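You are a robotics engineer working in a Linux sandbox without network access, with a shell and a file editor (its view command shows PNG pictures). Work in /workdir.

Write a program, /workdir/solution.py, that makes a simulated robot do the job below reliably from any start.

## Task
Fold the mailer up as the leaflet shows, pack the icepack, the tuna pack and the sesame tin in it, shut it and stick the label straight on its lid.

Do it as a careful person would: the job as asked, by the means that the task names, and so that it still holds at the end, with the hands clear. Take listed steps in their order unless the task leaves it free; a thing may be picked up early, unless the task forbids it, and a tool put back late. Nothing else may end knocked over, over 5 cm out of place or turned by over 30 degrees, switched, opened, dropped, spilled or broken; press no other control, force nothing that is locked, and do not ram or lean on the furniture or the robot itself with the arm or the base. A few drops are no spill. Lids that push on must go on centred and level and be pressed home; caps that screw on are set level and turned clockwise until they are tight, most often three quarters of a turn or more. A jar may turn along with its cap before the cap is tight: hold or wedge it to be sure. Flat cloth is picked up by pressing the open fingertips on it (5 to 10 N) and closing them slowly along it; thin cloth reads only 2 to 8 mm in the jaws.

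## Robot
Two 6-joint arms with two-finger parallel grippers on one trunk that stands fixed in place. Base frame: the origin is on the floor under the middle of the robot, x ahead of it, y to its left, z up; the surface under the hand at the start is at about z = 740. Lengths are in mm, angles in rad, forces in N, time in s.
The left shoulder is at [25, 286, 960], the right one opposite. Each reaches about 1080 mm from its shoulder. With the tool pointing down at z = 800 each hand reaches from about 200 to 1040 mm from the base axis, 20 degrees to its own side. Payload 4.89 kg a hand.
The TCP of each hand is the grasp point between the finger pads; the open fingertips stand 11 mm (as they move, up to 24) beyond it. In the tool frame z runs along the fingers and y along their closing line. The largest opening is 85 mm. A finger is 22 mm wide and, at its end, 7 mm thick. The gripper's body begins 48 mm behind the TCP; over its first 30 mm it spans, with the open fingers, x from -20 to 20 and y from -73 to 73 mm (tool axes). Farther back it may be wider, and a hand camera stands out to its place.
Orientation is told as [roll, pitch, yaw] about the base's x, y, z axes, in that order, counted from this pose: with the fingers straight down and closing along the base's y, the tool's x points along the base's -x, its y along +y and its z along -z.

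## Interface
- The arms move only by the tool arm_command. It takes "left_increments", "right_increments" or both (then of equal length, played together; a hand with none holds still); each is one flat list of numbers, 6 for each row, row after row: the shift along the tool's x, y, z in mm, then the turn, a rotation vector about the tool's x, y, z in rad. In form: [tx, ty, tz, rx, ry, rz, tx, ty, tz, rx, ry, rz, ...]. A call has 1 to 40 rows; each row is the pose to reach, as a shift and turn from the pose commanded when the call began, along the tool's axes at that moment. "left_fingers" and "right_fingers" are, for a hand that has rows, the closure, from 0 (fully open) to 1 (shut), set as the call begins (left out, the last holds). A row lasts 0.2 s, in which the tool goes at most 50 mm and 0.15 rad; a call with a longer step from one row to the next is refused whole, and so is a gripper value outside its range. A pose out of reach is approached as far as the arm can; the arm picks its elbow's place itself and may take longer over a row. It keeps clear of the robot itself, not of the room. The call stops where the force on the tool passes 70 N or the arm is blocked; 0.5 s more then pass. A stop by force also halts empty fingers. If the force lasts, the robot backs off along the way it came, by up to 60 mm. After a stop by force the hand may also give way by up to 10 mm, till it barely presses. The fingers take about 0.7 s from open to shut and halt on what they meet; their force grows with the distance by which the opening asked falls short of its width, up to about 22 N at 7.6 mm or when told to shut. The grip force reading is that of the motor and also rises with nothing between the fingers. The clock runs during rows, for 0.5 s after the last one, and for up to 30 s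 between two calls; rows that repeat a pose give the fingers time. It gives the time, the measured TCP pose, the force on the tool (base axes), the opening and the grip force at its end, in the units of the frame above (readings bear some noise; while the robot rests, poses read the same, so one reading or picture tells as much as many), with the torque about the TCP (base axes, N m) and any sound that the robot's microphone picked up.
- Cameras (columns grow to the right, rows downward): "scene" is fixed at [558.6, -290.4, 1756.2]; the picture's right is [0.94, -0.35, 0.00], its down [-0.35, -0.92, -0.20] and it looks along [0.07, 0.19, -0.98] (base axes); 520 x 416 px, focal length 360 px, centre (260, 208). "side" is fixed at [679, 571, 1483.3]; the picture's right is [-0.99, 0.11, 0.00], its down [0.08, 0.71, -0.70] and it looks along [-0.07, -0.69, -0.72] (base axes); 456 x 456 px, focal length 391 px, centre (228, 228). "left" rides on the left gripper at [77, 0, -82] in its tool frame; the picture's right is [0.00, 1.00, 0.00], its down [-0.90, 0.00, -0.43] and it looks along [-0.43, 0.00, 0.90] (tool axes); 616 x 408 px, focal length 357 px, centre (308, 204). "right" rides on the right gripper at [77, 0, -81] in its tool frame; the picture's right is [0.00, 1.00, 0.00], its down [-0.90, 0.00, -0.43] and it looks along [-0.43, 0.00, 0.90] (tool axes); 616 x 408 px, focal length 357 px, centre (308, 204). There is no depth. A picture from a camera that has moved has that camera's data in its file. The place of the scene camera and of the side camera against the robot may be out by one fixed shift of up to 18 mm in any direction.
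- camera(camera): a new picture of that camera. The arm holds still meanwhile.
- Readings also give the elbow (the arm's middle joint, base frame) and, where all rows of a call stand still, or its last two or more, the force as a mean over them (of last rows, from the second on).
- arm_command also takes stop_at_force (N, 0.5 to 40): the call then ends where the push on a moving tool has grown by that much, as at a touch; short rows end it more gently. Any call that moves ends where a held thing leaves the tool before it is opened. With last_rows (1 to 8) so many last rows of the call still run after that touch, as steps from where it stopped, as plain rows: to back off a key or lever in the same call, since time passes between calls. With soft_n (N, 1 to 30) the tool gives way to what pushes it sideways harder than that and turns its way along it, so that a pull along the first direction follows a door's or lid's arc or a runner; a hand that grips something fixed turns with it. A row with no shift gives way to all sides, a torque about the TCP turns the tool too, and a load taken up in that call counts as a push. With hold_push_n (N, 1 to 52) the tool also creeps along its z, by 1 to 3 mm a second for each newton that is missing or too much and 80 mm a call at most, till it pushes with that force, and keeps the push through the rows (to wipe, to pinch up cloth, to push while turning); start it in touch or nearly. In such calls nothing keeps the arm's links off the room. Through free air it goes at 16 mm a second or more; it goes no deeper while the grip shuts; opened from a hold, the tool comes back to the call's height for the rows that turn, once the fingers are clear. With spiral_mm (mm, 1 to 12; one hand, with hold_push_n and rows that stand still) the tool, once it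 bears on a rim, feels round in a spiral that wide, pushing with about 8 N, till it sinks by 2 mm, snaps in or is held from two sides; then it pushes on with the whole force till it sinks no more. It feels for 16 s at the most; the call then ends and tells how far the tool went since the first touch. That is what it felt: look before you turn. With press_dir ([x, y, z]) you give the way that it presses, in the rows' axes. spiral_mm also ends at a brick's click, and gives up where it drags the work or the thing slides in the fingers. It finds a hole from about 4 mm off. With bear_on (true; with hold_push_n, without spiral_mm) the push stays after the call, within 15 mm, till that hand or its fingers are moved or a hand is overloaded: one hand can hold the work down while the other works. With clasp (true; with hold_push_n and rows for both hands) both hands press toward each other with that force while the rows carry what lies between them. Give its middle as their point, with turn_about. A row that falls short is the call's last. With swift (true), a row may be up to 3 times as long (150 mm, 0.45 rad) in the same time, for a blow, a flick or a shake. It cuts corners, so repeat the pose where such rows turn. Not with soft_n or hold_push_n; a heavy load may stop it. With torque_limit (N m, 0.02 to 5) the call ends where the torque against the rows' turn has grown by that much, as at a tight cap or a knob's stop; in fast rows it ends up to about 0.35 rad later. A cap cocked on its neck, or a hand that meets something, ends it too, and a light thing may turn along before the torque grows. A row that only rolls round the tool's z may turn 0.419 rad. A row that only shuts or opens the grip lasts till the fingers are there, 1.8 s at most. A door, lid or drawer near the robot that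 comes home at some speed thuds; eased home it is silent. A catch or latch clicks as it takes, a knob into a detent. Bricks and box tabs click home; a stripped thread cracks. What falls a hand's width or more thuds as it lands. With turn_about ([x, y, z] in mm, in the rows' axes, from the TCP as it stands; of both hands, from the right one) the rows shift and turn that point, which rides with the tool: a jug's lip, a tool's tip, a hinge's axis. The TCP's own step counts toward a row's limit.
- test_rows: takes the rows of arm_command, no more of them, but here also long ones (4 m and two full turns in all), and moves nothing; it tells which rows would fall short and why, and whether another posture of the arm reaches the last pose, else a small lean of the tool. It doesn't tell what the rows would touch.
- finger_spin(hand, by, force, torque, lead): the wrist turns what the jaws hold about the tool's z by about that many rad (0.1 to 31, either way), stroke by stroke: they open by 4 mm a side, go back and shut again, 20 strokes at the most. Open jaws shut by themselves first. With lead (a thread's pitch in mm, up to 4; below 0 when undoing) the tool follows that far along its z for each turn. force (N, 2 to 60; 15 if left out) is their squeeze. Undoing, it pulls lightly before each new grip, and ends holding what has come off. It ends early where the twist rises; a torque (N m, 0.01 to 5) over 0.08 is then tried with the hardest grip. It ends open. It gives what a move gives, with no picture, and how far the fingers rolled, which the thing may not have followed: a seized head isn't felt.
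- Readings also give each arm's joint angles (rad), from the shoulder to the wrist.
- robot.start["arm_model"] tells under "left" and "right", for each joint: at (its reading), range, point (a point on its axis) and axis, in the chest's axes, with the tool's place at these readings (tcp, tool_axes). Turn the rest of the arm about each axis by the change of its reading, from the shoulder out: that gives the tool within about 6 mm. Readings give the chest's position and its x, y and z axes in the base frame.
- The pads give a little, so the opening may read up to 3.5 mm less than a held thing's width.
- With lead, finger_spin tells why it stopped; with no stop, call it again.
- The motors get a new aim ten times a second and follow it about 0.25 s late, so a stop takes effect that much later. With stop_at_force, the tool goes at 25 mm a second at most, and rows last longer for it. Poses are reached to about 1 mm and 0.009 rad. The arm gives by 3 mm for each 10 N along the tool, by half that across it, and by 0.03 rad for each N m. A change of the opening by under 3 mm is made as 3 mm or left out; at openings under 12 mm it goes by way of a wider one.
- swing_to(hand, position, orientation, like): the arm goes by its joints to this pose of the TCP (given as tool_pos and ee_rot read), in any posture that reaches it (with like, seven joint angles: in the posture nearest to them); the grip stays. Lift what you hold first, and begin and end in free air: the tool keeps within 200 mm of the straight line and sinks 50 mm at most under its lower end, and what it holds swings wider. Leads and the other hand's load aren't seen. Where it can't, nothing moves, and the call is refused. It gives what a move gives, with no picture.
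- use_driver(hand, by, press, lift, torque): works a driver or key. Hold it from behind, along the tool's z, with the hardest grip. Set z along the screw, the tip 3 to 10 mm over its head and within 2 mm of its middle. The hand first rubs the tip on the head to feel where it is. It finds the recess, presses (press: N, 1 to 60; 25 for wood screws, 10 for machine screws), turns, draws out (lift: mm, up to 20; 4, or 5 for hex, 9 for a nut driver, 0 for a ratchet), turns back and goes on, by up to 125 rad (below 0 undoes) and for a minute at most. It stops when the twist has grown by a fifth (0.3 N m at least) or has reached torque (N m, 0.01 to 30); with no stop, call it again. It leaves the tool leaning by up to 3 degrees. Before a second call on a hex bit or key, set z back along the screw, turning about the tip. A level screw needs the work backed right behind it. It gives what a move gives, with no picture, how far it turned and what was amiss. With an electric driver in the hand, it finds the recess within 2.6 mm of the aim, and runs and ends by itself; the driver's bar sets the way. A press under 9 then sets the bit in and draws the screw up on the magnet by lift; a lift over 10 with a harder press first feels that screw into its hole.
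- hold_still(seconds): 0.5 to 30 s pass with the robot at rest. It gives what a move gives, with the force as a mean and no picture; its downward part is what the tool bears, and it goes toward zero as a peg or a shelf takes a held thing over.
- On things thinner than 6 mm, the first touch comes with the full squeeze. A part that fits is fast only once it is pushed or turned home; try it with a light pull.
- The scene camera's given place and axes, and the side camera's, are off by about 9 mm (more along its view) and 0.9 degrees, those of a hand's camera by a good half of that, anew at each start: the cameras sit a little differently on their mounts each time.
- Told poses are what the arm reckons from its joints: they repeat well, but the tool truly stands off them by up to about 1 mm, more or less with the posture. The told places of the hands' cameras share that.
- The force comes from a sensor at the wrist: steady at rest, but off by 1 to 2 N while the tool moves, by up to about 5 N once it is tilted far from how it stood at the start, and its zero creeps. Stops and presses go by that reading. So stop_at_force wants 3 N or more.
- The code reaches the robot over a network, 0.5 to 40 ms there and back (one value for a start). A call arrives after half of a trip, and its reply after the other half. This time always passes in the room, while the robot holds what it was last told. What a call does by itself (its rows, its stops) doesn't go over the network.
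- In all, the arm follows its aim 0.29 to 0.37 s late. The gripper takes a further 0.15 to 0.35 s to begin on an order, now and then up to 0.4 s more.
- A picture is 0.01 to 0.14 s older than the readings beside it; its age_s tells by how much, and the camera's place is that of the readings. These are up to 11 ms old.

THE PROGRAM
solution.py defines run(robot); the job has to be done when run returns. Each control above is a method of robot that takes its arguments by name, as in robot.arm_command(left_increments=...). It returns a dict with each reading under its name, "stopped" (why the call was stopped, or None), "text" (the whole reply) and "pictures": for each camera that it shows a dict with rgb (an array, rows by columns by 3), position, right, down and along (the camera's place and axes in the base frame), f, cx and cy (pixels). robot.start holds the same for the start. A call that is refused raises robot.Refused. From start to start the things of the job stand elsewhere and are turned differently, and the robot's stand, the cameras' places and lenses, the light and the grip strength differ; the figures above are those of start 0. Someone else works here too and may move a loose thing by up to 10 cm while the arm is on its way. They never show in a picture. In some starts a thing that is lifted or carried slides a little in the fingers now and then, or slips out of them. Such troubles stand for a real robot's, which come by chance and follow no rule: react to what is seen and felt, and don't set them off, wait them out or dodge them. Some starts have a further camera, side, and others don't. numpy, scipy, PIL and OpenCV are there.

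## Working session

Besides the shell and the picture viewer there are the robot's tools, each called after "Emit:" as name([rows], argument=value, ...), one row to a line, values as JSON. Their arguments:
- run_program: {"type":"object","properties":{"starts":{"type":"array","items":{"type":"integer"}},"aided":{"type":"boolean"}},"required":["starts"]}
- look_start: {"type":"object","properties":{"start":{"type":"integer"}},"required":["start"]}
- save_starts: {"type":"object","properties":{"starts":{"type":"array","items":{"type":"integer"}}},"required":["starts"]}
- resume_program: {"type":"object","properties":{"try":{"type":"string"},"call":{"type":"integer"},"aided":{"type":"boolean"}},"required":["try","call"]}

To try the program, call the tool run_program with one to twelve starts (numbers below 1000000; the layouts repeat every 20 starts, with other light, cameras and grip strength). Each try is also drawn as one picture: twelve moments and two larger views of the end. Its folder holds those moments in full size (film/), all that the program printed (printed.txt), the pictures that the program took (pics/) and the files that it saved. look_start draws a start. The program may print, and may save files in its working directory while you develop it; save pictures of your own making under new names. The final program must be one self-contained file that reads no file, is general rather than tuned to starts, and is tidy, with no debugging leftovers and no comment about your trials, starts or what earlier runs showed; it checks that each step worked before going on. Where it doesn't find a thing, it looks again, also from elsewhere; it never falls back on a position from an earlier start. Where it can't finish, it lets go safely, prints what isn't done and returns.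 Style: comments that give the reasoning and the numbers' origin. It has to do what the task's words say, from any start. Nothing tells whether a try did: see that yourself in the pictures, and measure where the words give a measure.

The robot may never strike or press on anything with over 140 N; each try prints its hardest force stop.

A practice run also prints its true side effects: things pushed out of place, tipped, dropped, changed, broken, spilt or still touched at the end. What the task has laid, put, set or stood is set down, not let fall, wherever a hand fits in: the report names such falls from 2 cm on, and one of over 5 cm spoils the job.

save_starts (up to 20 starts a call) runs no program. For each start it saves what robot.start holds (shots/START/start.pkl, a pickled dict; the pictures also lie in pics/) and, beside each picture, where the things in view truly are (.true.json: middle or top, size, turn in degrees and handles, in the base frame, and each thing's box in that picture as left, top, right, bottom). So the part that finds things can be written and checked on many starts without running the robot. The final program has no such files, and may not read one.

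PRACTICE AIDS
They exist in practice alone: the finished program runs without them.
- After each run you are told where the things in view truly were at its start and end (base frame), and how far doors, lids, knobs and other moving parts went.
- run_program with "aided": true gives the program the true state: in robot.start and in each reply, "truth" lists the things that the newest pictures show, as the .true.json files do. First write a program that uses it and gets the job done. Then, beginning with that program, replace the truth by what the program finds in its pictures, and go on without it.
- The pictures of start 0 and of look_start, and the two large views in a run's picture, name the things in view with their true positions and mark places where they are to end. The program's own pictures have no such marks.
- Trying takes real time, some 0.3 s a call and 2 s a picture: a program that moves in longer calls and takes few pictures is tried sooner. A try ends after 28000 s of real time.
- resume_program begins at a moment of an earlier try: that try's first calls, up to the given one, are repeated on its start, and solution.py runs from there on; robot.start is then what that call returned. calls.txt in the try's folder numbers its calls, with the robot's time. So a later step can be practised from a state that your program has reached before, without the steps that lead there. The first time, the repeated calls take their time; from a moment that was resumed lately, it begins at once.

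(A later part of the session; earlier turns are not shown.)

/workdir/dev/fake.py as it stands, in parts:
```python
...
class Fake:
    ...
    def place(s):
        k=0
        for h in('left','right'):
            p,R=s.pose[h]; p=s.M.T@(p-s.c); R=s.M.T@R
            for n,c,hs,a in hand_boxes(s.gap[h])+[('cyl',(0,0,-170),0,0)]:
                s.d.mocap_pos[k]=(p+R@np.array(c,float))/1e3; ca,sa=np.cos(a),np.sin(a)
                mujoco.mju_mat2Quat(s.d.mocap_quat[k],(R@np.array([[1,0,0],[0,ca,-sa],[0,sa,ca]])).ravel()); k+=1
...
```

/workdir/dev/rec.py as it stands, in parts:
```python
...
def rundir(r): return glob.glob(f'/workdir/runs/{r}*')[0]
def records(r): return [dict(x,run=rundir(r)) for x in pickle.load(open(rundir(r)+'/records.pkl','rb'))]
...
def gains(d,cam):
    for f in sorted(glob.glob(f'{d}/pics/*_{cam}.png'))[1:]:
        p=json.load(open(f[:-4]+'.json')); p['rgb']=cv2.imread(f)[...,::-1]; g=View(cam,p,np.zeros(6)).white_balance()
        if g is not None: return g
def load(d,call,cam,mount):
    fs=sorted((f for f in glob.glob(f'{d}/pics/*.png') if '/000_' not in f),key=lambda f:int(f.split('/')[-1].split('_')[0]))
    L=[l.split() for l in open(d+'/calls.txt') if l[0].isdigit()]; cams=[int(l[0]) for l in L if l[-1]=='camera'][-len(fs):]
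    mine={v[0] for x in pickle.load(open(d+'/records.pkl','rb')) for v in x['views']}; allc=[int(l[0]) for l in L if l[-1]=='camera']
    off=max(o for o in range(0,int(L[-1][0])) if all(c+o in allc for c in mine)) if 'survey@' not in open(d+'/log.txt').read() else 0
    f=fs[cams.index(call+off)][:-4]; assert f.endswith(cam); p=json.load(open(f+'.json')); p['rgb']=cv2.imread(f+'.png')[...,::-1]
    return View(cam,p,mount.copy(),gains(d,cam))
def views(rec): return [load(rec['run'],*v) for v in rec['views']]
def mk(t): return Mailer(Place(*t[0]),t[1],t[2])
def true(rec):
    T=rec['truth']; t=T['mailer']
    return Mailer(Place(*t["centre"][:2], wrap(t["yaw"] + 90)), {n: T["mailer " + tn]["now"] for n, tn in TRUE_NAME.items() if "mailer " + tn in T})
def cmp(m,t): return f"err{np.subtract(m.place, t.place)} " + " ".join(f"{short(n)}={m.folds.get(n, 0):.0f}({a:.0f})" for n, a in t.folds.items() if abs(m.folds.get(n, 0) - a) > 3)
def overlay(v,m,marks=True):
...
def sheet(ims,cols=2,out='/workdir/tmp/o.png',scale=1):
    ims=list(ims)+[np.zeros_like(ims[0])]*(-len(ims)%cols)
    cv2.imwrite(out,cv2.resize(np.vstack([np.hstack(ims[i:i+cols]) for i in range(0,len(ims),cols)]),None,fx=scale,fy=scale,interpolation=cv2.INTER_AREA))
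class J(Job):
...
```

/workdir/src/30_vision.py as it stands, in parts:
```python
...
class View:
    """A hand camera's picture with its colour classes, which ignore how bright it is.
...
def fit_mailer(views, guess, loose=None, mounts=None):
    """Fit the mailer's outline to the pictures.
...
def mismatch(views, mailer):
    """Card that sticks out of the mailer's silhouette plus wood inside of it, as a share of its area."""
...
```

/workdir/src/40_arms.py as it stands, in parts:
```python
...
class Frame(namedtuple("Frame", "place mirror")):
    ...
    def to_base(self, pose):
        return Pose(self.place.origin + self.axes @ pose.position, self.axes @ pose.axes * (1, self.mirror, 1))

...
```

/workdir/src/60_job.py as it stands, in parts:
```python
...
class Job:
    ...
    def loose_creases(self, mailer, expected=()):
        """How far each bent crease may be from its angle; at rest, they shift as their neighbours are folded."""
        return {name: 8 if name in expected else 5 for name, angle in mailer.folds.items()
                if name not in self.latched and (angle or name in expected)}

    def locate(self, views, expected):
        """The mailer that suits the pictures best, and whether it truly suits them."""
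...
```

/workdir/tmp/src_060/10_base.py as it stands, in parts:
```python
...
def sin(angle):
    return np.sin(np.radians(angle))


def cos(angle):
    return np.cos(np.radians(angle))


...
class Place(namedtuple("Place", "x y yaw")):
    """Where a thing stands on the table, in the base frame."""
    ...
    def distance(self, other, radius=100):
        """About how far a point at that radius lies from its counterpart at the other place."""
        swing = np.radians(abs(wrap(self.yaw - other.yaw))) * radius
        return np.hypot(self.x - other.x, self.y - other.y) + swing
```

```bash
cd /workdir && ls runs/070_start502/pics | grep png | tr '\n' ' '; tail -62 runs/070_start502/calls.txt | tr '\n' ';'; echo; cat src/30_vision.py | sed -n 1,215p
```

```text
000_left.png 000_right.png 000_scene.png 000_side.png 004_left.png 005_right.png 008_left.png 009_right.png 012_left.png 019_left.png 020_right.png 023_left.png 024_right.png 027_left.png 029_left.png 032_left.png 034_right.png 037_right.png 039_right.png 044_right.png 045_left.png 047_right.png 081_right.png 082_left.png 085_right.png 119_right.png 120_left.png 122_right.png 129_right.png 130_left.png 132_right.png 149_right.png 150_left.png 152_left.png 159_left.png 160_right.png 162_left.png 168_left.png 169_right.png 172_left.png 179_left.png 180_right.png 182_left.png 190_left.png 191_right.png 193_left.png 200_left.png 201_right.png 113 241.2 s arm_command;114 244.1 s arm_command;115 245.1 s arm_command;116 247.4 s arm_command;117 253.0 s arm_command;118 255.9 s arm_command;119 256.9 s arm_command;120 258.6 s arm_command;121 259.4 s swing_to;122 261.7 s arm_command;123 261.7 s camera;124 261.7 s camera;125 263.8 s arm_command;126 263.8 s camera;127 266.4 s arm_command;128 267.4 s arm_command;129 270.1 s arm_command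;130 272.3 s arm_command;131 274.2 s arm_command;132 274.2 s camera;133 274.2 s camera;134 276.3 s arm_command;135 276.3 s camera;136 279.6 s arm_command;137 280.6 s arm_command;138 281.9 s arm_command;139 284.1 s arm_command;140 286.0 s arm_command;141 286.0 s camera;142 286.0 s camera;143 288.1 s arm_command;144 288.1 s camera;145 289.1 s swing_to;146 289.9 s swing_to;147 291.8 s arm_command;148 293.4 s arm_command;149 295.0 s arm_command;150 296.5 s arm_command;151 296.5 s camera;152 296.5 s camera;153 299.1 s arm_command;154 299.1 s camera;155 300.1 s swing_to;156 300.9 s swing_to;157 302.8 s arm_command;158 304.4 s arm_command;159 306.1 s arm_command;160 307.5 s arm_command;161 307.5 s camera;162 307.5 s camera;163 310.1 s arm_command;164 310.1 s camera;165 311.1 s swing_to;166 311.9 s swing_to;167 313.8 s arm_command;168 315.4 s arm_command;169 317.0 s arm_command;170 318.5 s arm_command;171 318.5 s camera;172 318.5 s camera;173 320.1 s swing_to;174 320.9 s swing_to;
# ---------------------------------------------------------------- pictures

def sample(image, pixels):
    """The image at these (column, row) positions, interpolated; 0 outside of it."""
    flat = np.reshape(pixels, (-1, pixels.shape[-2], 2)).astype(np.float32)
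    values = cv2.remap(np.asarray(image, np.float32), flat, None, cv2.INTER_LINEAR)
    return values.reshape(pixels.shape[:-1])


def square(size):
    return np.ones((size, size), np.uint8)


def contours(mask):
    return cv2.findContours(np.uint8(mask), cv2.RETR_EXTERNAL, cv2.CHAIN_APPROX_SIMPLE)[0]


def number_patches(mask, width):
    """The mask's connected parts that are at least that wide, numbered from 1."""
    return cv2.connectedComponents(cv2.morphologyEx(np.uint8(mask), cv2.MORPH_OPEN, square(width)))[1]


class View:
    """A hand camera's picture with its colour classes, which ignore how bright it is.

    mount is the camera's error on its mount: a shift and a turn in its own axes. gains, if
    known, take its colour cast out.
    """

    def __init__(self, camera, picture, mount, gains=None):
        self.camera, self.mount = camera, mount
        self.told_position = np.array(picture["position"], float)
        told = np.array([picture["right"], picture["down"], picture["along"]], float).T
        self.told_axes = Rotation.from_matrix(told).as_matrix()
        self.focal, self.middle = picture["f"], vec(picture["cx"], picture["cy"]) - 0.5
        self.rgb = np.float32(picture["rgb"] * (1 if gains is None else gains))
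        self.smooth = cv2.GaussianBlur(self.rgb, (0, 0), 0.7) + 1
        self.hue, self.saturation, _ = cv2.split(cv2.cvtColor(self.smooth / 256, cv2.COLOR_RGB2HSV))
        red, _, blue = cv2.split(self.smooth)
        # The card is blue (hue 220), and the wood's hue is near 33.
        self.card = self.has_hue(220, 16, 0.3)
        self.card_patches = number_patches(self.card, 3)
        # The shut fingers come in 10 degrees below the picture's middle and widen from there.
        rows, columns = np.indices(red.shape)
        self.clear = abs(columns - self.middle[0]) > 45 + 0.9 * (rows - self.middle[1] - 0.18 * self.focal)
        # Table and floor: what is warm in colour, wider than the card's brown cut edges, and not
        # enclosed as the packed goods are.
        patches = number_patches(red > 1.2 * blue + 4, 7)
        self.warm = np.isin(patches, np.r_[patches[0], patches[-1], patches[:, 0], patches[:, -1]]) & (patches > 0)
        wood = self.warm & self.has_hue(33, 11, 0.2)
        self.wood_hue = np.median(self.hue[wood]) if wood.any() else 33
        # Wood and the cut edges cancel out of this, so that it measures the blue cover.
        share = np.median(blue[self.warm] / red[self.warm]) if self.warm.any() else 0.5
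        self.blue = self.rgb[..., 2] - share * self.rgb[..., 0]

    def has_hue(self, hue, spread, saturation):
        return (abs(wrap(self.hue - hue)) < spread) & (self.saturation > saturation)

    def white_balance(self):
        """The gains that give the card its colour in white light; None if too little of it is seen."""
        if np.count_nonzero(self.card) < 5000:
            return None
        colour = np.median(self.smooth[self.card], axis=0)
        return vec(0.66, 1, 1.41) * colour[1] / colour

    def pose(self, mount=None):
        mount = self.mount if mount is None else mount
        return self.told_position + self.told_axes @ mount[:3], self.told_axes @ turn(mount[3:], 1)

    def project(self, points, mount=None):
        position, axes = self.pose(mount)
        ahead = (points - position) @ axes
        return self.focal * ahead[..., :2] / np.maximum(ahead[..., 2:], 10) + self.middle

    def from_above(self, image, xs, ys, height):
        """The image as a map of the level plane at that height, indexed by x, then y."""
        grid = np.stack(np.meshgrid(xs, ys, [TABLE + height], indexing="ij"), -1)[:, :, 0]
        return sample(image, self.project(grid))

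    def silhouette(self, frames):
        """The pixels that the mailer covers."""
        mask = np.zeros(self.card.shape, np.uint8)
        for name, (axes, shift) in frames.items():
            for z in (0, CARD):
                corners = np.array([(x, y, z) for x, y in PANELS[name].outline]) @ axes.T + shift
                cv2.fillPoly(mask, [np.round(self.project(corners) * 16).astype(np.int32)], 1, shift=4)
        return mask


def find_edges(inside, outside, cover, pixels, normals, reach):
    """Along each normal, the nearest step from an inside to an outside pixel (nan where none).

    The step is placed to a fraction of a pixel by summing the cover over 3 px to either side.
    """
    offsets = np.arange(-reach - 3, reach + 3.1, 0.5)
    lines = pixels[:, None] + offsets[:, None] * normals[:, None]
    is_step = (sample(inside, lines)[:, :-12] > 0.9) & (sample(outside, lines)[:, 12:] > 0.9)
    windows = np.lib.stride_tricks.sliding_window_view(sample(cover, lines), 13, axis=1)
    high, low = windows[..., :2].mean(-1), windows[..., -2:].mean(-1)
    beyond = (windows.mean(-1) - (high + low) / 2) / np.maximum(high - low, 1) * 6.5
    found = np.where(is_step & (abs(beyond) < 0.6), offsets[6:-6] + beyond, np.inf)
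    nearest = found[np.arange(len(found)), abs(found).argmin(1)]
    return np.where(np.isfinite(nearest), nearest, np.nan)


def solve_step(residuals, values, prior, spread, scale):
    """One Gauss-Newton step that discounts residuals well over scale, held to a prior."""
    errors = residuals(values)
    slopes = np.array([(residuals(values + d) - errors) / 0.01 for d in 0.01 * np.eye(len(values))]).T
    # Neighbouring points share their errors, so each counts as if it were good to only 1.5 px.
    weighted = slopes.T / (1 + (errors / scale) ** 2) ** 2 / 1.5 ** 2
    normal = weighted @ slopes + np.diag(spread ** -2.0)
    return values - np.linalg.solve(normal, weighted @ errors + (values - prior) / spread ** 2)


def scan(votes, around, reach, swing):
    """The place, within that reach and swing, whose points gather the most votes.

    votes lists (view, image of votes, points in the thing's frame).
    """
    shifts = np.array([(x, y, 0) for x in steps(-reach, reach, 12) for y in steps(-reach, reach, 12)])
    votes = [(view, cv2.GaussianBlur(np.float32(image), (0, 0), 3), points) for view, image, points in votes]
    best = -np.inf, around
    for yaw in around.yaw + steps(-swing, swing, 6):
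        turned = around._replace(yaw=yaw)
        scores = sum(sample(image, view.project(turned.to_base(points) + shifts[:, None])).mean(1)
                     for view, image, points in votes)
        dx, dy, _ = shifts[scores.argmax()]
        best = max(best, (scores.max(), Place(around.x + dx, around.y + dy, wrap(yaw))))
    return best[1]


# ---------------------------------------------------------------- finding the mailer

def outline_edges(view, frames, reach):
    """Points on the mailer's silhouette, with the card-to-table edges seen near them."""
    names, points, pixels, normals = [], [], [], []
    for name, (axes, shift) in frames.items():
        rim, outward = RIMS[name]
        rim = rim + UP * CARD * (axes[:, 2] @ (view.pose()[0] - shift) > 0)
        at, ahead, out = (view.project((rim + d) @ axes.T + shift) for d in (0, np.cross(UP, outward), outward))
        normal = (ahead - at)[:, ::-1] * (1, -1)
        normal *= np.sign(np.sum(normal * (out - at), axis=1, keepdims=True))
        names += [name] * len(rim)
        points.append(rim)
        pixels.append(at)
        normals.append(normal / (np.linalg.norm(normal, axis=1, keepdims=True) + 1e-9))
    names, points, pixels, normals = np.array(names), *map(np.vstack, (points, pixels, normals))
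    offsets = find_edges(view.card, view.warm, view.blue, pixels, normals, reach)
    # The cut edge beside a face is at most the card's thickness wide.
    distance = np.linalg.norm(view.pose()[0] - frames["floor"][1])
    beyond = pixels + normals * (2 + CARD * view.focal / distance)
    keep = np.isfinite(offsets) & (sample(view.silhouette(frames), beyond) < 0.1)
    return names[keep], points[keep], (pixels + normals * offsets[:, None])[keep], normals[keep]


def fit_mailer(views, guess, loose=None, mounts=None):
    """Fit the mailer's outline to the pictures.

    loose maps the creases that may differ from the guess to their spread. With mounts, the
    cameras' errors are fitted too, and updated in place. Returns the mailer and how many
    outline points bear it out.
    """
    loose, mounts = loose or {}, mounts or {}
    prior = np.r_[guess.place, 0, 0, 0, [guess.folds.get(name, 0) for name in loose], np.zeros(6 * len(mounts))]
    tilt = (1.0, 0.3, 0.7) if guess.folds else (0.01, 0.01, 0.01)
    spread = np.r_[20, 20, 8, tilt, list(loose.values()), [5, 5, 5, 0.6, 0.6, 0.6] * len(mounts)]
    values = np.concatenate([prior[:6 + len(loose)], *mounts.values()])

    def unpack(v):
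        mailer = Mailer(Place(*v[:3]), guess.folds, tuple(v[3:6])).folded(dict(zip(loose, v[6:])))
        return mailer, dict(zip(mounts, v[6 + len(loose):].reshape(-1, 6)))

    def residuals(v):
        mailer, varied_mounts = unpack(v)
        frames, errors = mailer.frames(), []
        for view, (names, points, seen, normals) in zip(views, pairs):
            placed = points.copy()
            for name in set(names):
                placed[names == name] = points[names == name] @ frames[name][0].T + frames[name][1]
            errors.append(np.sum((view.project(placed, varied_mounts.get(view.camera)) - seen) * normals, axis=1))
        return np.concatenate(errors)

    for reach in (24, 18, 12, 8, 5, 3, 3):
        frames = unpack(values)[0].frames()
        pairs = [outline_edges(view, frames, reach) for view in views]
        for _ in range(2):
            values = solve_step(residuals, values, prior, spread, reach / 2)
        for camera, mount in unpack(values)[1].items():
            mounts[camera][:] = mount
    return unpack(values)[0], int(np.sum(abs(residuals(values)) < 1.2))


def search_mailer(views, guess, reach, swing):
    """The guess, moved to where it lies on the most blue and the least wood."""
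    votes = [(view, view.card - 2.0 * view.warm, guess.points()) for view in views]
    return guess._replace(place=scan(votes, guess.place, reach, swing))


def mismatch(views, mailer):
    """Card that sticks out of the mailer's silhouette plus wood inside of it, as a share of its area."""
    frames, wrong, area = mailer.frames(), 0, 1
    for view in views:
        mask, patches = view.silhouette(frames), view.card_patches
        inner, outside = cv2.erode(mask, square(5)) > 0, cv2.dilate(mask, square(5)) == 0
        own = np.bincount(patches[inner], minlength=patches.max() + 1) > 50
        wrong += np.count_nonzero(own[patches[outside & (patches > 0)]])
        wrong += np.count_nonzero(view.warm & view.clear & inner)
        area += np.count_nonzero(mask)
    return wrong / area


def search_folds(views, guess, creases):
    """The guess, with each of these creases in turn at the angle that suits the pictures best."""
    for name in creases:
```

View /workdir/runs/070_start502/film.png

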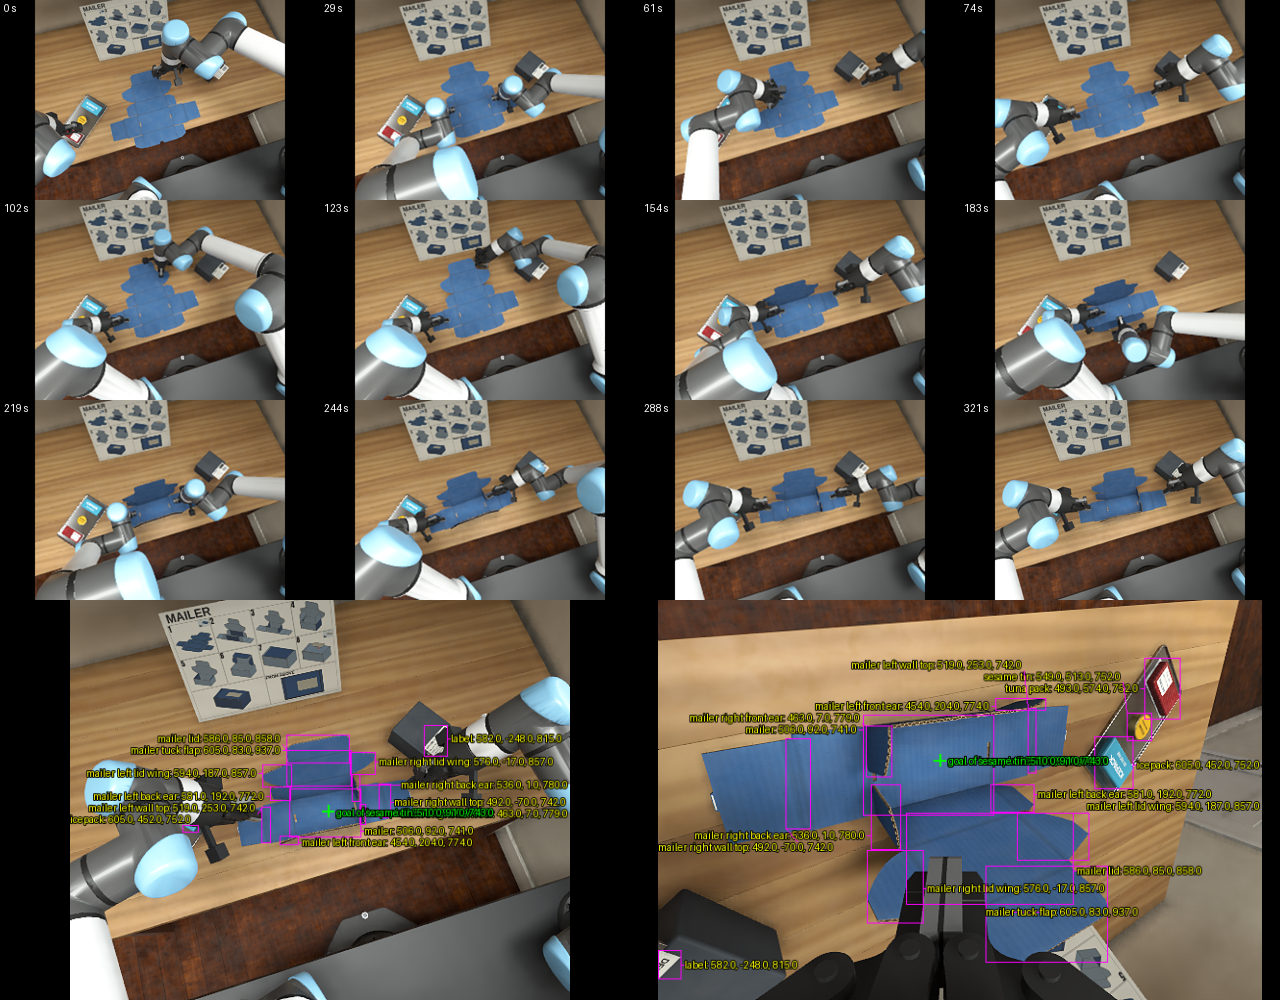

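```bash
cd /workdir && dev/build dev; cat dev/rec.py
```

```text
loads
"""Offline replay of recorded looks."""
import sys,glob,json,pickle,time
exec(''.join(open(f).read() for f in sorted(glob.glob('/workdir/src/*.py'))))
np.set_printoptions(suppress=True,linewidth=200,precision=1)
TRUE_NAME = {"front": "front wall", "back": "back wall", "lid": "lid", "tuck": "tuck flap"}
for _s in ("left", "right"):
    for _m, _n in (("front ear", "front ear"), ("back ear", "back ear"), ("outer", "outer wall"), ("top", "wall top"), ("inner", "inner wall"), ("wing", "lid wing")):
        TRUE_NAME[f"{_s} {_m}"] = f"{_s} {_n}"
def short(n): return n if " " not in n else "".join(w[0] for w in n.split())
def rundir(r): return glob.glob(f'/workdir/runs/{r}*')[0]
def records(r): return [dict(x,run=rundir(r)) for x in pickle.load(open(rundir(r)+'/records.pkl','rb'))]
import functools
@functools.cache
def gains(d,cam):
    for f in sorted(glob.glob(f'{d}/pics/*_{cam}.png'))[1:]:
        p=json.load(open(f[:-4]+'.json')); p['rgb']=cv2.imread(f)[...,::-1]; g=View(cam,p,np.zeros(6)).white_balance()
        if g is not None: return g
def load(d,call,cam,mount):
    fs=sorted((f for f in glob.glob(f'{d}/pics/*.png') if '/000_' not in f),key=lambda f:int(f.split('/')[-1].split('_')[0]))
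    L=[l.split() for l in open(d+'/calls.txt') if l[0].isdigit()]; cams=[int(l[0]) for l in L if l[-1]=='camera'][-len(fs):]
    mine={v[0] for x in pickle.load(open(d+'/records.pkl','rb')) for v in x['views']}; allc=[int(l[0]) for l in L if l[-1]=='camera']
    off=max(o for o in range(0,int(L[-1][0])) if all(c+o in allc for c in mine)) if 'survey@' not in open(d+'/log.txt').read() else 0
    f=fs[cams.index(call+off)][:-4]; assert f.endswith(cam); p=json.load(open(f+'.json')); p['rgb']=cv2.imread(f+'.png')[...,::-1]
    return View(cam,p,mount.copy(),gains(d,cam))
def views(rec): return [load(rec['run'],*v) for v in rec['views']]
def mk(t): return Mailer(Place(*t[0]),t[1],t[2])
def true(rec):
    T=rec['truth']; t=T['mailer']
    return Mailer(Place(*t["centre"][:2], wrap(t["yaw"] + 90)), {n: T["mailer " + tn]["now"] for n, tn in TRUE_NAME.items() if "mailer " + tn in T})
def cmp(m,t): return f"err{np.subtract(m.place, t.place)} " + " ".join(f"{short(n)}={m.folds.get(n, 0):.0f}({a:.0f})" for n, a in t.folds.items() if abs(m.folds.get(n, 0) - a) > 3)
def overlay(v,m,marks=True):
    im=np.uint8(v.rgb[...,::-1]).copy()
    if m is None: return im
    fr=m.frames(); mask=v.silhouette(fr)
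    if marks:
        im[v.card>cv2.dilate(mask,square(3))]=(255,0,255); im[(v.warm&cv2.erode(mask,square(3)))>0]=(0,255,0)
    for n,(a,s) in fr.items():
        c=np.array([(x,y,CARD/2) for x,y in PANELS[n].outline])@a.T+s; cv2.polylines(im,[np.int32(v.project(c)*16)],True,(0,255,255),1,cv2.LINE_AA,4)
    return im
def sheet(ims,cols=2,out='/workdir/tmp/o.png',scale=1):
    ims=list(ims)+[np.zeros_like(ims[0])]*(-len(ims)%cols)
    cv2.imwrite(out,cv2.resize(np.vstack([np.hstack(ims[i:i+cols]) for i in range(0,len(ims),cols)]),None,fx=scale,fy=scale,interpolation=cv2.INTER_AREA))
class J(Job):
    def __init__(s,m): s.mailer=m
exec(sys.stdin.read())
```

Emit:
run_program(starts=[502], aided=true)

```text
start 502: the program ran to its end; ended at 924 s after 469 calls; force stops 0; side effects: none; picture: runs/071_start502/film.png
truly, at the start (base frame, mm): mailer middle [442.0, 150.0, 741.0], turned -91.0 degrees; icepack middle [605.0, 452.0, 752.0], turned -138.0 degrees; mailer inside top [446.0, 150.0, 743.0], turned -91.0 degrees; tuna pack middle [493.0, 574.0, 752.0], turned -138.0 degrees; sesame tin middle [549.0, 513.0, 752.0], turned -138.0 degrees; label middle [582.0, -248.0, 815.0], turned -59.0 degrees; mailer right back ear middle [525.0, 41.0, 741.0], turned to 0.0 degrees (shut 90.0, open 0.0); mailer right lid wing middle [611.0, 44.0, 741.0], turned to 0.0 degrees (shut 90.0, open 0.0); mailer back wall middle [528.0, 148.0, 741.0], turned to -0.0 degrees (shut 90.0, open 0.0); mailer lid middle [613.0, 147.0, 741.0], turned to -0.0 degrees (shut 90.0, open 0.0); mailer right outer wall middle [440.0, 26.0, 741.0], turned to -0.0 degrees (shut 90.0, open 0.0); mailer right wall top middle [439.0, -12.0, 741.0], turned to -0.0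 degrees (shut 90.0, open 0.0); mailer right inner wall middle [439.0, -50.0, 741.0], turned to -0.0 degrees (shut 90.0, open 0.0); mailer tuck flap middle [694.0, 146.0, 741.0], turned to -0.0 degrees (shut 90.0, open 0.0); goods tray middle [549.0, 513.0, 744.0], turned -138.0 degrees; mailer left inner wall middle [445.0, 349.0, 741.0], turned to -0.0 degrees (shut 90.0, open 0.0)
truly, at the end (base frame, mm): mailer middle [506.0, 171.0, 741.0], turned -95.0 degrees; icepack middle [506.0, 175.0, 751.0], turned 86.0 degrees; mailer inside top [510.0, 171.0, 743.0], turned -95.0 degrees; tuna pack middle [506.0, 172.0, 767.0], turned 85.0 degrees; sesame tin middle [506.0, 172.0, 783.0], turned -142.0 degrees; label middle [505.0, 148.0, 811.0], turned -94.0 degrees; mailer right wall top middle [499.0, 86.0, 811.0], turned to 93.1 degrees (shut 90.0, open 0.0); mailer left wall top middle [514.0, 256.0, 811.0], turned to 93.2 degrees (shut 90.0, open 0.0); mailer right lid wing middle [502.0, 95.0, 784.0], turned to 93.2 degrees (shut 90.0, open 0.0); mailer left lid wing middle [515.0, 247.0, 784.0], turned to 90.9 degrees (shut 90.0, open 0.0); mailer right front ear middle [470.0, 89.0, 775.0], turned to 89.5 degrees (shut 90.0, open 0.0); mailer left front ear middle [485.0, 258.0, 775.0], turned to 89.5 degrees (shut 90.0, open 0.0); mailer right outer wall middle [498.0, 83.0, 777.0], turned to 89.6 degrees (shut 90.0, open 0.0); mailer left outer wall middle [514.0, 259.0, 777.0], turned to 89.6 degrees (shut 90.0, open 0.0); mailer right inner wall middle [499.0, 90.0, 777.0], turned to 86.3 degrees (shut 90.0, open 0.0); mailer left inner wall middle [513.0, 252.0, 777.0], turned to 86.2 degrees (shut 90.0, open 0.0)
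truly, parts that move: mailer right back ear turns from 90 (shut) to 0 (open) degrees: 0 at the start, -39.2 to 158.8 on the way, 89.5 at the end; mailer right lid wing turns from 90 (shut) to 0 (open) degrees: 0 at the start, 0 to 170.1 on the way, 93.2 at the end; mailer back wall turns from 90 (shut) to 0 (open) degrees: -0 at the start, -0 to 151.9 on the way, 91.1 at the end; mailer lid turns from 90 (shut) to 0 (open) degrees: -0 at the start, -69.4 to 91.5 on the way, 91.5 at the end; mailer right outer wall turns from 90 (shut) to 0 (open) degrees: -0 at the start, -0.1 to 90.3 on the way, 89.6 at the end; mailer right wall top turns from 90 (shut) to 0 (open) degrees: -0 at the start, -0 to 94.5 on the way, 93.1 at the end; mailer right inner wall turns from 90 (shut) to 0 (open) degrees: -0 at the start, -0.1 to 109.3 on the way, 86.3 at the end; mailer tuck flap turns from 90 (shut) to 0 (open) degrees: -0 at the start, -0.5 to 121 on the way, 88.1 at the end
The mailer is folded, packed, shut and labelled.
```

```bash
cd /workdir && dev/build final; d=$(ls -d runs/*start502 | tail -1); echo $d; grep -vE "relax|back_off" $d/log.txt | grep -E "@|==|best|!!|slide|stand_by" | cut -c1-200
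```

```text
loads
runs/071_start502
  map_table@4 support=421 [447.  154.6  -0.4] err[5.  4.6 0.6]  
  icepack@4 [607.9 458.2  43.1] ([605.0, 452.0, 752.0], 42.0, 0)
  tuna pack@4 [495.7 579.   42.5] ([493.0, 574.0, 752.0], 42.0, 0)
  sesame tin@4 [554.5 520.  -45. ] ([549.0, 513.0, 752.0], 42.0, 0)
  best place [515 140   0] -35.0 edge 355.0
  best place [515 140   0] -35.0 edge 355.0
   9 slide:1086 t22 |l [-48 -156 264] F[0 0 1] g0.0 |r [-49 156 265] F[0 0 0] g0.0
  check_unmoved@10 support=135 moved 2.9 
   11 slide:1088 t24 |l [3 -156 5] F[-1 0 1] g0.0 |r [3 156 5] F[0 0 0] g0.0
   12 slide:1090 t25 |l [4 -156 4] F[-3 -1 8] g0.0 |r [4 156 4] F[-2 1 7] g0.0
   13 slide:1092 t27 |l [70 -142 4] F[-5 -1 11] g0.0 |r [73 170 4] F[-3 -1 8] g0.0
   14 slide:1095 t30 |l [-49 -156 264] F[0 0 0] g0.0 |r [-49 156 265] F[0 0 0] g0.0
  map_table@16 support=444 [497.8 143.4   1.7] err[5.8 5.4 0.7]  
  icepack@16 [608.5 458.5  43.5] ([605.0, 452.0, 752.0], 42.0, 0)
  tuna pack@16 [495.7 579.   42.8] ([493.0, 574.0, 752.0], 42.0, 0)
  sesame tin@16 [554.7 519.9 -45. ] ([549.0, 513.0, 752.0], 42.0, 0)
  best place [497.8 143.4   1.7] -32.9 edge 355.0
  best place [497.8 143.4   1.7] -32.9 edge 355.0
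   21 stand_by:923 t49 |l [-56 -150 280] F[1 0 1] g0.0 |r [-56 151 280] F[1 0 0] g0.0
   27 stand_by:923 t60 |l [-56 151 280] F[1 0 0] g0.0 |r [-56 -151 280] F[1 0 -1] g0.0
   33 stand_by:923 t71 |l [-56 151 280] F[0 1 0] g0.0 |r [-56 -151 280] F[1 1 0] g0.0
  calibrate@22 support=927 [492.9 138.    1.5] err[ 0.9 -0.   0.5]  {'left': array([-4.5, -4.9,  0.1, -0.1, -0.2,  0.4]), 'right': array([ 4.9, -3.4, -2.9,  0.1, -0. , -0.2])}
  map_table@16 support=620 [492.8 138.    1.4] err[0.8 0.  0.4]  
  icepack@16 [604.7 451.4  42.6] ([605.0, 452.0, 752.0], 42.0, 0)
  tuna pack@16 [493.2 572.6  42.3] ([493.0, 574.0, 752.0], 42.0, 0)
  sesame tin@16 [551.4 513.4 -45. ] ([549.0, 513.0, 752.0], 42.0, 0)
  best place [515 140   0] -37.0 edge 352.5
  best place [515 140   0] -37.0 edge 352.5
   34 stand_by:923 t85 |l [-56 151 280] F[1 1 0] g0.0 |r [-56 -150 280] F[1 1 0] g0.0
  look@35 seen=True misfit=0.0000 0.1s [492.6 138.    1.6] err[0.6 0.  0.6] 
== fold_back_wall right call 36 t 84.7
  best place [505 130   0] 14.1 edge 352.5
   37 slide:1086 t87 |l [-49 156 265] F[0 0 1] g0.0 |r [-49 -156 265] F[0 0 1] g0.0
  check_unmoved@38 support=156 moved 0.8 
   39 slide:1088 t89 |l [3 156 5] F[0 0 2] g0.0 |r [3 -156 5] F[0 1 1] g0.0
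   40 slide:1090 t90 |l [4 156 4] F[-3 1 9] g0.0 |r [3 -156 4] F[-3 -1 7] g0.0
   41 slide:1092 t91 |l [20 148 4] F[-3 3 8] g0.0 |r [12 -164 4] F[-2 2 6] g0.0
   42 slide:1095 t94 |l [-49 156 264] F[0 0 0] g0.0 |r [-49 -156 264] F[0 0 0] g0.0
   43 stand_by:923 t96 |l [-56 150 279] F[0 0 0] g0.0 |r [-56 -151 280] F[1 1 -1] g0.0
  look@44 seen=True misfit=0.0000 0.1s [504.2 131.1   0.4] err[1.2 0.1 0.4] 
  best place [504.2 131.1   0.4] 22.3 edge 352.5
  check_unmoved@47 support=176 moved 0.5 
   73 stand_by:923 t157 |l [-56 151 279] F[1 1 1] g0.0 |r [-55 -151 279] F[1 1 -1] g0.0 rbe=-17
  look@74 seen=True misfit=0.0001 0.2s [503.7 131.3   0.1] err[0.7 0.3 0.1] 
== fold_front_wall right call 75 t 157.3
  best place [503.7 131.3   0.1] 21.9 edge 352.5
  check_unmoved@77 support=150 moved 0.5 
   105 stand_by:923 t221 |l [-57 150 280] F[1 1 0] g0.0 |r [-56 -151 280] F[1 0 -1] g0.0
  look@106 seen=True misfit=0.0000 0.2s [505.2 131.4   0.3] err[1.2 0.4 0.3] 
== fold_ears right call 107 t 221.1
  best place [505 160   5] -17.3 edge 352.5
   108 slide:1086 t223 |l [-48 156 264] F[0 0 1] g0.0 |r [-48 -156 265] F[0 0 0] g0.0
  check_unmoved@109 support=131 moved 1.2 
   110 slide:1088 t226 |l [3 156 5] F[0 0 1] g0.0 |r [4 -156 6] F[0 0 0] g0.0
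   111 slide:1090 t227 |l [3 156 4] F[-3 1 10] g0.0 |r [4 -156 4] F[-3 0 6] g0.0
   112 slide:1092 t228 |l [-8 183 4] F[1 -2 8] g0.0 |r [17 -127 4] F[-2 -3 8] g0.0 lt=0
   113 slide:1095 t231 |l [-49 156 264] F[0 1 1] g0.0 |r [-49 -156 264] F[0 0 0] g0.0
   114 stand_by:923 t232 |l [-56 150 279] F[1 1 1] g0.0 |r [-56 -151 280] F[0 0 0] g0.0
  look@115 seen=True misfit=0.0000 0.2s [506.3 156.8   4.2] err[ 0.3 -0.2  0.2] front=79(85) lfe=-6(-11) rfe=-5(-11)
  best place [506.3 156.8   4.2] -14.3 edge 352.5
  check_unmoved@118 support=115 moved 0.6 
   131 stand_by:923 t268 |l [-56 151 280] F[1 0 0] g0.0 |r [-56 -151 280] F[1 0 -1] g0.0
  look@132 seen=True misfit=0.0024 0.2s [507.4 157.1   4.2] err[1.4 0.1 0.2] lfe=-5(-11)
== fold_ears left call 133 t 268.2
  best place [505  90  -5] 6.0 edge 352.5
   134 slide:1086 t271 |l [-49 -156 265] F[0 0 0] g0.0 |r [-48 156 264] F[0 0 0] g0.0
  check_unmoved@135 support=106 moved 1.5 
   136 slide:1088 t274 |l [3 -156 5] F[0 0 1] g0.0 |r [3 155 6] F[0 0 0] g0.0
   137 slide:1090 t275 |l [4 -156 4] F[-2 -1 9] g0.0 |r [4 156 4] F[-3 0 7] g0.0
   138 slide:1092 t277 |l [22 -87 4] F[-2 -4 10] g0.0 |r [-28 220 4] F[0 -2 6] g0.0
   139 slide:1095 t280 |l [-49 -156 264] F[0 0 1] g0.0 |r [-49 156 265] F[0 0 0] g0.0
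   140 stand_by:923 t281 |l [-56 -151 279] F[1 0 1] g0.0 |r [-56 151 280] F[0 0 -1] g0.0
  look@141 seen=True misfit=0.0031 0.2s [507.9 100.9  -3.3] err[ 0.9 -0.1  0.7] lfe=-5(-11)
  best place [505  90  -5] 6.0 edge 352.5
   143 slide:1086 t284 |l [-48 -156 264] F[0 0 1] g0.0 |r [-48 156 265] F[0 0 0] g0.0
  check_unmoved@144 support=103 moved 1.6 
   145 slide:1088 t286 |l [4 -156 5] F[0 0 1] g0.0 |r [3 156 5] F[0 0 1] g0.0
   146 slide:1090 t287 |l [4 -156 4] F[-1 -1 9] g0.0 |r [4 156 4] F[-4 1 7] g0.0
   147 slide:1092 t288 |l [7 -146 4] F[-1 -3 8] g0.0 |r [-2 166 4] F[1 -3 6] g0.0
   148 slide:1095 t290 |l [-49 -156 265] F[0 0 1] g0.0 |r [-49 156 264] F[0 0 0] g0.0
   149 stand_by:923 t292 |l [-56 -150 280] F[1 0 0] g0.0 |r [-56 151 280] F[0 -1 -1] g0.0
  look@150 seen=True misfit=0.0026 0.2s [506.7  91.1  -4.8] err[1.7 0.1 0.2] lfe=-5(-11)
  best place [506.7  91.1  -4.8] 14.1 edge 352.5
  check_unmoved@153 support=104 moved 4.8 
   169 stand_by:923 t337 |l [-56 -151 280] F[1 0 0] g0.0 |r [-56 151 280] F[0 0 0] g0.0
  look@170 seen=True misfit=0.0046 0.2s [507.   91.3  -4.7] err[ 1.  -0.7  0.3] 
== fold_side_wall right call 171 t 337.1
  check_unmoved@173 support=152 moved 3.4 
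  best place [507.   91.3  -4.7] 1.8 edge 352.5
   197 stand_by:923 t389 |l [-55 151 280] F[1 0 0] g0.0 |r [-56 -151 280] F[0 0 0] g0.0
  look@198 seen=True misfit=0.0020 0.2s [508.2  91.8  -4.4] err[ 1.2 -0.2  0.6] front=78(90) rfe=84(90) rbe=84(89) ri=92(86)
== fold_side_wall left call 199 t 388.8
  check_unmoved@201 support=146 moved 0.9 
  best place [505   0   0] 22.0 edge 352.5
   229 stand_by:923 t445 |l [-55 -151 280] F[1 0 0] g0.0 |r [-56 151 280] F[0 0 0] g0.0
  look@230 seen=True misfit=0.0010 0.2s [506.8  -0.7  -0.3] err[ 0.8 -0.7 -0.3] lfe=83(90) lbe=84(89) li=90(86)
== bend_lid_back left call 231 t 444.7
  check_unmoved@233 support=115 moved 0.2 
  best place [505  20   0] 21.0 edge 352.5
   243 stand_by:923 t472 |l [-55 -150 280] F[1 0 0] g0.0 |r [-56 151 280] F[0 0 0] g0.0
  look@244 seen=True misfit=0.0005 0.1s [505.6  20.    0.2] err[0.6 0.  0.2] li=90(86)
== icepack left call 245 t 471.9
  check_unmoved@247 support=122 moved 0.2 
  icepack@251 [605.8 451.4  42.9] ([605.0, 452.0, 752.0], 42.0, 0)
  icepack@253 [602.9 449.6  42.6] ([605.0, 452.0, 752.0], 42.0, 0)
   272 stand_by:923 t527 |l [-56 -150 279] F[1 0 -1] g0.0 |r [-56 151 280] F[1 0 0] g0.0
  look@273 seen=True misfit=0.0005 0.1s [506.5  20.2   0.3] err[0.5 0.2 0.3] 
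  icepack@276 [506.  25. -89.] ([505.0, 24.0, 751.0], -89.0, 0)
   277 stand_by:923 t535 |l [-55 -150 280] F[1 0 0] g0.0 |r [-56 151 280] F[1 0 0] g0.0
== tuna pack left call 277 t 535.2
  check_unmoved@279 support=122 moved 0.7 
  tuna pack@283 [494.3 574.6  42.8] ([493.0, 574.0, 752.0], 42.0, 0)
  tuna pack@285 [492.3 573.4  42.6] ([493.0, 574.0, 752.0], 42.0, 0)
   303 stand_by:923 t588 |l [-55 -151 279] F[1 0 0] g0.0 |r [-56 151 280] F[1 0 0] g0.0
  look@304 seen=True misfit=0.0005 0.1s [507.5  20.    0.3] err[0.5 0.  0.3] 
  tuna pack@307 [507.8  21.8 -89.3] ([507.0, 21.0, 767.0], -89.0, 0)
   308 stand_by:923 t596 |l [-55 -151 279] F[0 0 0] g0.0 |r [-55 151 280] F[0 0 0] g0.0
== sesame tin left call 308 t 596.1
  check_unmoved@310 support=119 moved 0.3 
  sesame tin@314 [551.1 511.9  45. ] ([549.0, 513.0, 752.0], 42.0, 0)
  sesame tin@316 [549.1 515.  -48. ] ([549.0, 513.0, 752.0], 42.0, 0)
   334 stand_by:923 t644 |l [-55 -151 279] F[1 0 0] g0.0 |r [-56 151 280] F[1 0 0] g0.0
  look@335 seen=True misfit=0.0005 0.1s [508.4  19.8   0.3] err[ 0.4 -0.2  0.3] 
  sesame tin@338 [509.5  20.9 -90. ] ([508.0, 20.0, 783.0], 43.0, 0)
   339 stand_by:923 t652 |l [-55 -151 279] F[1 -1 0] g0.0 |r [-56 151 280] F[1 0 0] g0.0
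== fold_tuck_flap left call 339 t 652.1
  check_unmoved@341 support=121 moved 0.1 
   353 stand_by:923 t686 |l [-56 -151 280] F[1 0 0] g0.0 |r [-56 151 280] F[1 -1 0] g0.0
  look@354 seen=True misfit=0.0015 0.2s [509.3  19.5   0.4] err[0.3 0.5 0.4] 
== fold_wing left call 355 t 685.7
  check_unmoved@357 support=120 moved 0.3 
  best place [509.3  19.5   0.4] 28.4 edge 352.5
   379 stand_by:923 t738 |l [-56 -151 280] F[1 0 -1] g0.0 |r [-56 151 280] F[1 0 0] g0.0
  look@380 seen=True misfit=0.0005 0.2s [510.3  19.4   0.6] err[1.3 0.4 0.6] 
== fold_wing right call 381 t 737.7
  check_unmoved@383 support=140 moved 0.7 
  best place [505 170  -5] 11.0 edge 352.5
   406 stand_by:923 t796 |l [-56 151 280] F[1 0 0] g0.0 |r [-56 -151 280] F[1 0 0] g0.0
  look@407 seen=True misfit=0.0015 0.2s [505.7 170.7  -4.9] err[ 0.7 -0.3  0.1] 
== shut_lid right call 408 t 795.7
  check_unmoved@410 support=136 moved 1.3 
   437 stand_by:923 t850 |l [-56 150 279] F[0 0 -1] g0.0 |r [-56 -151 279] F[1 0 0] g0.0
  look@438 seen=True misfit=0.0003 0.2s [506.7 171.3  -5. ] err[0.7 0.3 0. ] tuck=83(88)
== stick_label right call 439 t 849.5
  label@441 [ 582.7 -248.4  817.8] shift[2.6 0.7 0.8] yaw 31.2 support 0.97 ([582.0, -248.0, 815.0], 31.0, 0)
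   447 stand_by:923 t869 |l [-56 150 279] F[0 0 0] g0.0
  look@448 seen=True misfit=0.0001 0.1s [506.5 170.9  -5.1] err[ 0.5 -0.1 -0.1] 
  stick_label@450 support=46 [506.7 169.6  -4.6] err[ 0.7 -1.4  0.4]  
  label@450 [512.1 150.8 867.4] shift[0.9 0.9 0.9] yaw -4.9 support 0.88 ([511.0, 150.0, 866.0], -5.0, 42)
   464 stand_by:923 t919 |l [-56 151 280] F[0 0 0] g0.0 |r [-56 -151 279] F[1 0 0] g0.0
  look@465 seen=True misfit=0.0001 0.1s [506.7 170.9  -4.8] err[ 0.7 -0.1  0.2] 
  label@468 [505.9 148.3 813.8] shift[ 1.1 -2.6  1.3] yaw -4.3 support 1.00 ([505.0, 148.0, 811.0], -4.0, 3)
   469 stand_by:923 t924 |l [-56 151 280] F[0 0 0] g0.0 |r [-56 -150 279] F[1 0 0] g0.0
```

```bash
cd /workdir && python3 dev/rec.py <<'EOF'
R=records('071'); r=[x for x in R if x['kind']=='check_unmoved' and x['views'][0][0]==153][0]
mounts={v[1]:v[2] for x in R if x['kind']=='locate' for v in x['views']}
d=rundir('070_start502')
def V(n,cam):
    f=f'{d}/pics/{n}_{cam}'; p=json.load(open(f+'.json')); p['rgb']=cv2.imread(f+'.png')[...,::-1]; return View(cam,p,mounts[cam].copy(),gains(d,cam))
j=J(mk(r['before'])); j.latched=set(); t=true(r); print(t)
ims=[]
for a,b,c in ((168,169,172),(179,180,182),(190,191,193)):
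    vs=[V(a,'left'),V(b,'right')]
    j.mailer,seen=j.locate(vs,{} if a==168 else {"left front ear":85,"left back ear":85})
    print(a,seen,mismatch(vs,j.mailer),cmp(j.mailer,t),j.mailer.tilt)
    v=V(c,'left'); m,n=fit_mailer([v],j.mailer,j.loose_creases(j.mailer))
    print('   check',n,m.place.distance(j.mailer.place),cmp(m,t),np.array(m.tilt),mismatch([v],m),mismatch([v],j.mailer))
    ims+=[overlay(v,j.mailer),overlay(v,m)]
sheet(ims[:4])
EOF
```

```text
Mailer(place=Place(x=505.0, y=91.0, yaw=-5.0), folds={'front': 78.9, 'back': 76.4, 'lid': 0.5, 'tuck': 0.3, 'left front ear': -10.8, 'left back ear': -17.3, 'left outer': -0.0, 'left top': 0.4, 'left inner': 0.0, 'left wing': 0.0, 'right front ear': 82.8, 'right back ear': 86.0, 'right outer': -0.0, 'right top': 0.0, 'right inner': 0.0, 'right wing': 1.0}, tilt=(0, 0, 0))
168 True 0.005407248249779984 err[1.5 0.7 0.3] lfe=-6(-11) (np.float64(0.2954412768556112), np.float64(-0.01962912129934166), np.float64(0.3456754841071371))
   check 106 5.488582375314006 err[ 4.9 -0.5  1.4] lfe=-5(-11) [-0.   0.1  0.2] 0.0018380348603560803 0.0045871559633027525
179 True 0.004699039589210434 err[1.5 0.7 0.3] lfe=86(-11) (np.float64(0.5530227151100128), np.float64(-0.018221998022528083), np.float64(0.35473859522333023))
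   check 104 7.628600070062081 err[ 6.1 -1.1  1.8] lfe=85(-11) [ 0.1  0.2 -0. ] 0.0038269524544466667 0.004293171078234549
190 True 0.004570122822050843 err[1.6 0.5 0.3] lfe=86(-11) (np.float64(0.315575106976265), np.float64(-0.03409982829855301), np.float64(0.3016318324755354))
   check 106 7.519751409042972 err[ 6.2 -1.2  1.8] lfe=85(-11) lbe=-14(-17) [0.1 0.2 0.1] 0.003750689464975179 0.0044773123774528726
```

View /workdir/tmp/o.png

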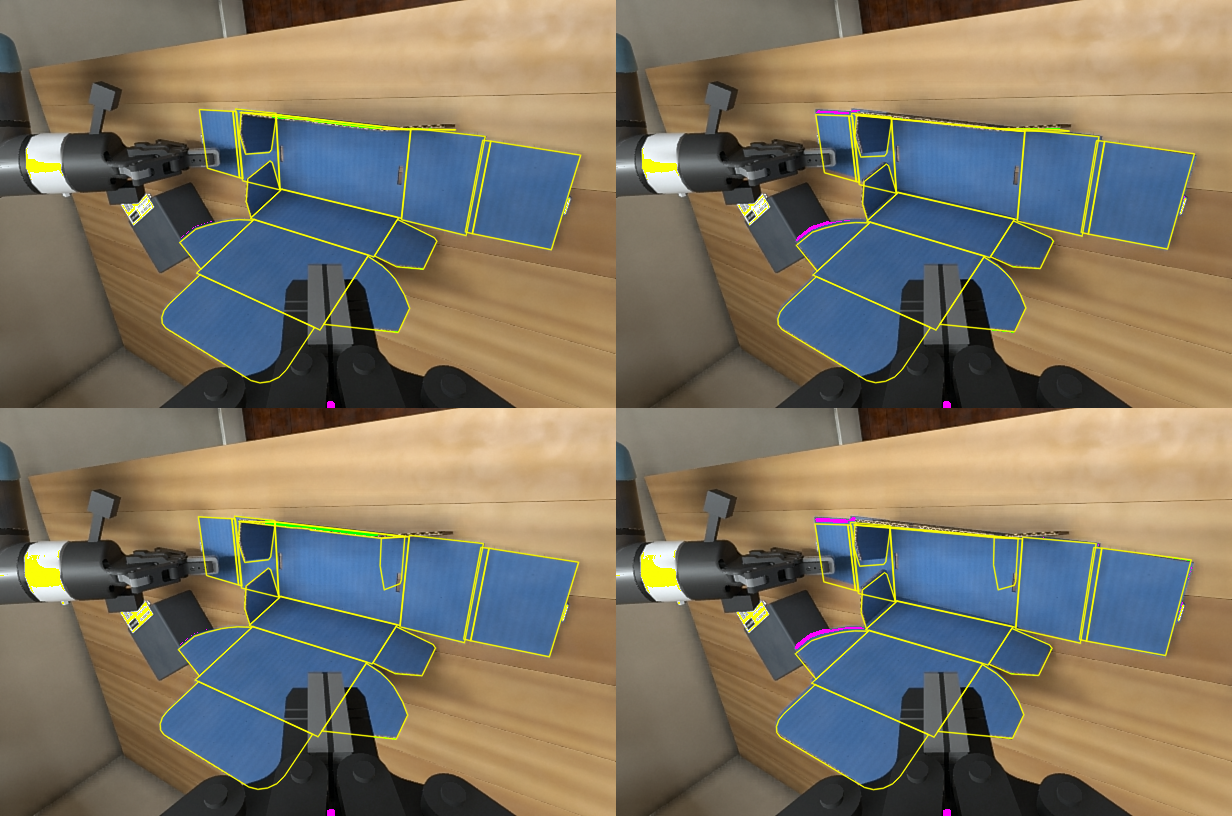

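```bash
cd /workdir && ls runs/*/records.pkl | tail -40 | tr '\n' ' '; python3 dev/rec.py <<'EOF'
import os
rows=[]
for d in sorted(glob.glob('/workdir/runs/059*')+glob.glob('/workdir/runs/060*')+glob.glob('/workdir/runs/071*')):
    name=os.path.basename(d)
    for r in records(name):
        if r['kind']!='check_unmoved': continue
        try: vs=views(r)
        except Exception as e: continue
        m=mk(r['before']); p=m.place
        def sh(k): return [mismatch(vs,m._replace(place=Place(*p.to_base((k*cos(a),k*sin(a),0))[:2],p.yaw))) for a in range(0,360,90)]
        rows.append([mismatch(vs,m),*sh(7),*sh(12),*sh(20)])
rows=np.array(rows)*1000; print(len(rows))
for q in (0,5,25,50,75,95,100): print(q,np.percentile(rows,q,axis=0))
EOF
grep -h "check_unmoved" runs/059*/log.txt runs/060*/log.txt runs/071*/log.txt | awk '{print $NF}' | sort -n | tail -15 | tr '\n' ' '
```

```text
runs/052_start37/records.pkl runs/053_start20/records.pkl runs/054_start20/records.pkl runs/054_start29/records.pkl runs/054_start32/records.pkl runs/054_start35/records.pkl runs/055_start20/records.pkl runs/055_start21/records.pkl runs/055_start24/records.pkl runs/055_start25/records.pkl runs/056_start25/records.pkl runs/057_start26/records.pkl runs/057_start27/records.pkl runs/057_start28/records.pkl runs/057_start30/records.pkl runs/057_start31/records.pkl runs/057_start40/records.pkl runs/058_start27/records.pkl runs/058_start33/records.pkl runs/058_start34/records.pkl runs/058_start36/records.pkl runs/058_start39/records.pkl runs/058_start58/records.pkl runs/059_start200/records.pkl runs/059_start209/records.pkl runs/059_start213/records.pkl runs/059_start215/records.pkl runs/060_start202/records.pkl runs/060_start204/records.pkl runs/060_start208/records.pkl runs/060_start212/records.pkl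 runs/060_start217/records.pkl runs/060_start219/records.pkl runs/062_start301/records.pkl runs/063_start301/records.pkl runs/065_start411/records.pkl runs/066_start411/records.pkl runs/067_start411/records.pkl runs/068_start411/records.pkl runs/071_start502/records.pkl 200
0 [ 0.   1.   6.3  7.1  0.5 12.5 18.8 23.7  5.5 35.9 37.7 51.5 34.5]
5 [ 0.   5.3  9.5 13.6  7.9 18.7 27.2 35.3 20.7 45.4 59.7 71.1 51.8]
25 [  0.    8.3  14.7  21.8  12.8  24.7  34.7  53.5  35.   54.8  71.4 107.2  72.2]
50 [  0.2  18.8  18.2  28.7  16.4  50.6  46.8  72.5  43.6 105.3  93.3 145.7  88.2]
75 [  1.2  26.2  20.8  37.9  18.2  66.7  51.2  87.5  48.  135.3 105.7 174.2 103.4]
95 [  5.6  33.7  26.7  50.2  21.2  82.2  63.8 110.2  54.5 165.5 126.9 219.2 114.2]
100 [ 15.1  42.1  38.3  60.8  33.6  93.6  71.2 127.4  59.  186.2 138.8 246.5 127.7]
4.4 4.5 4.7 4.8 4.8 4.9 5.0 5.2 5.6 6.3 7.4 7.8 7.8 8.3 9.1 
```

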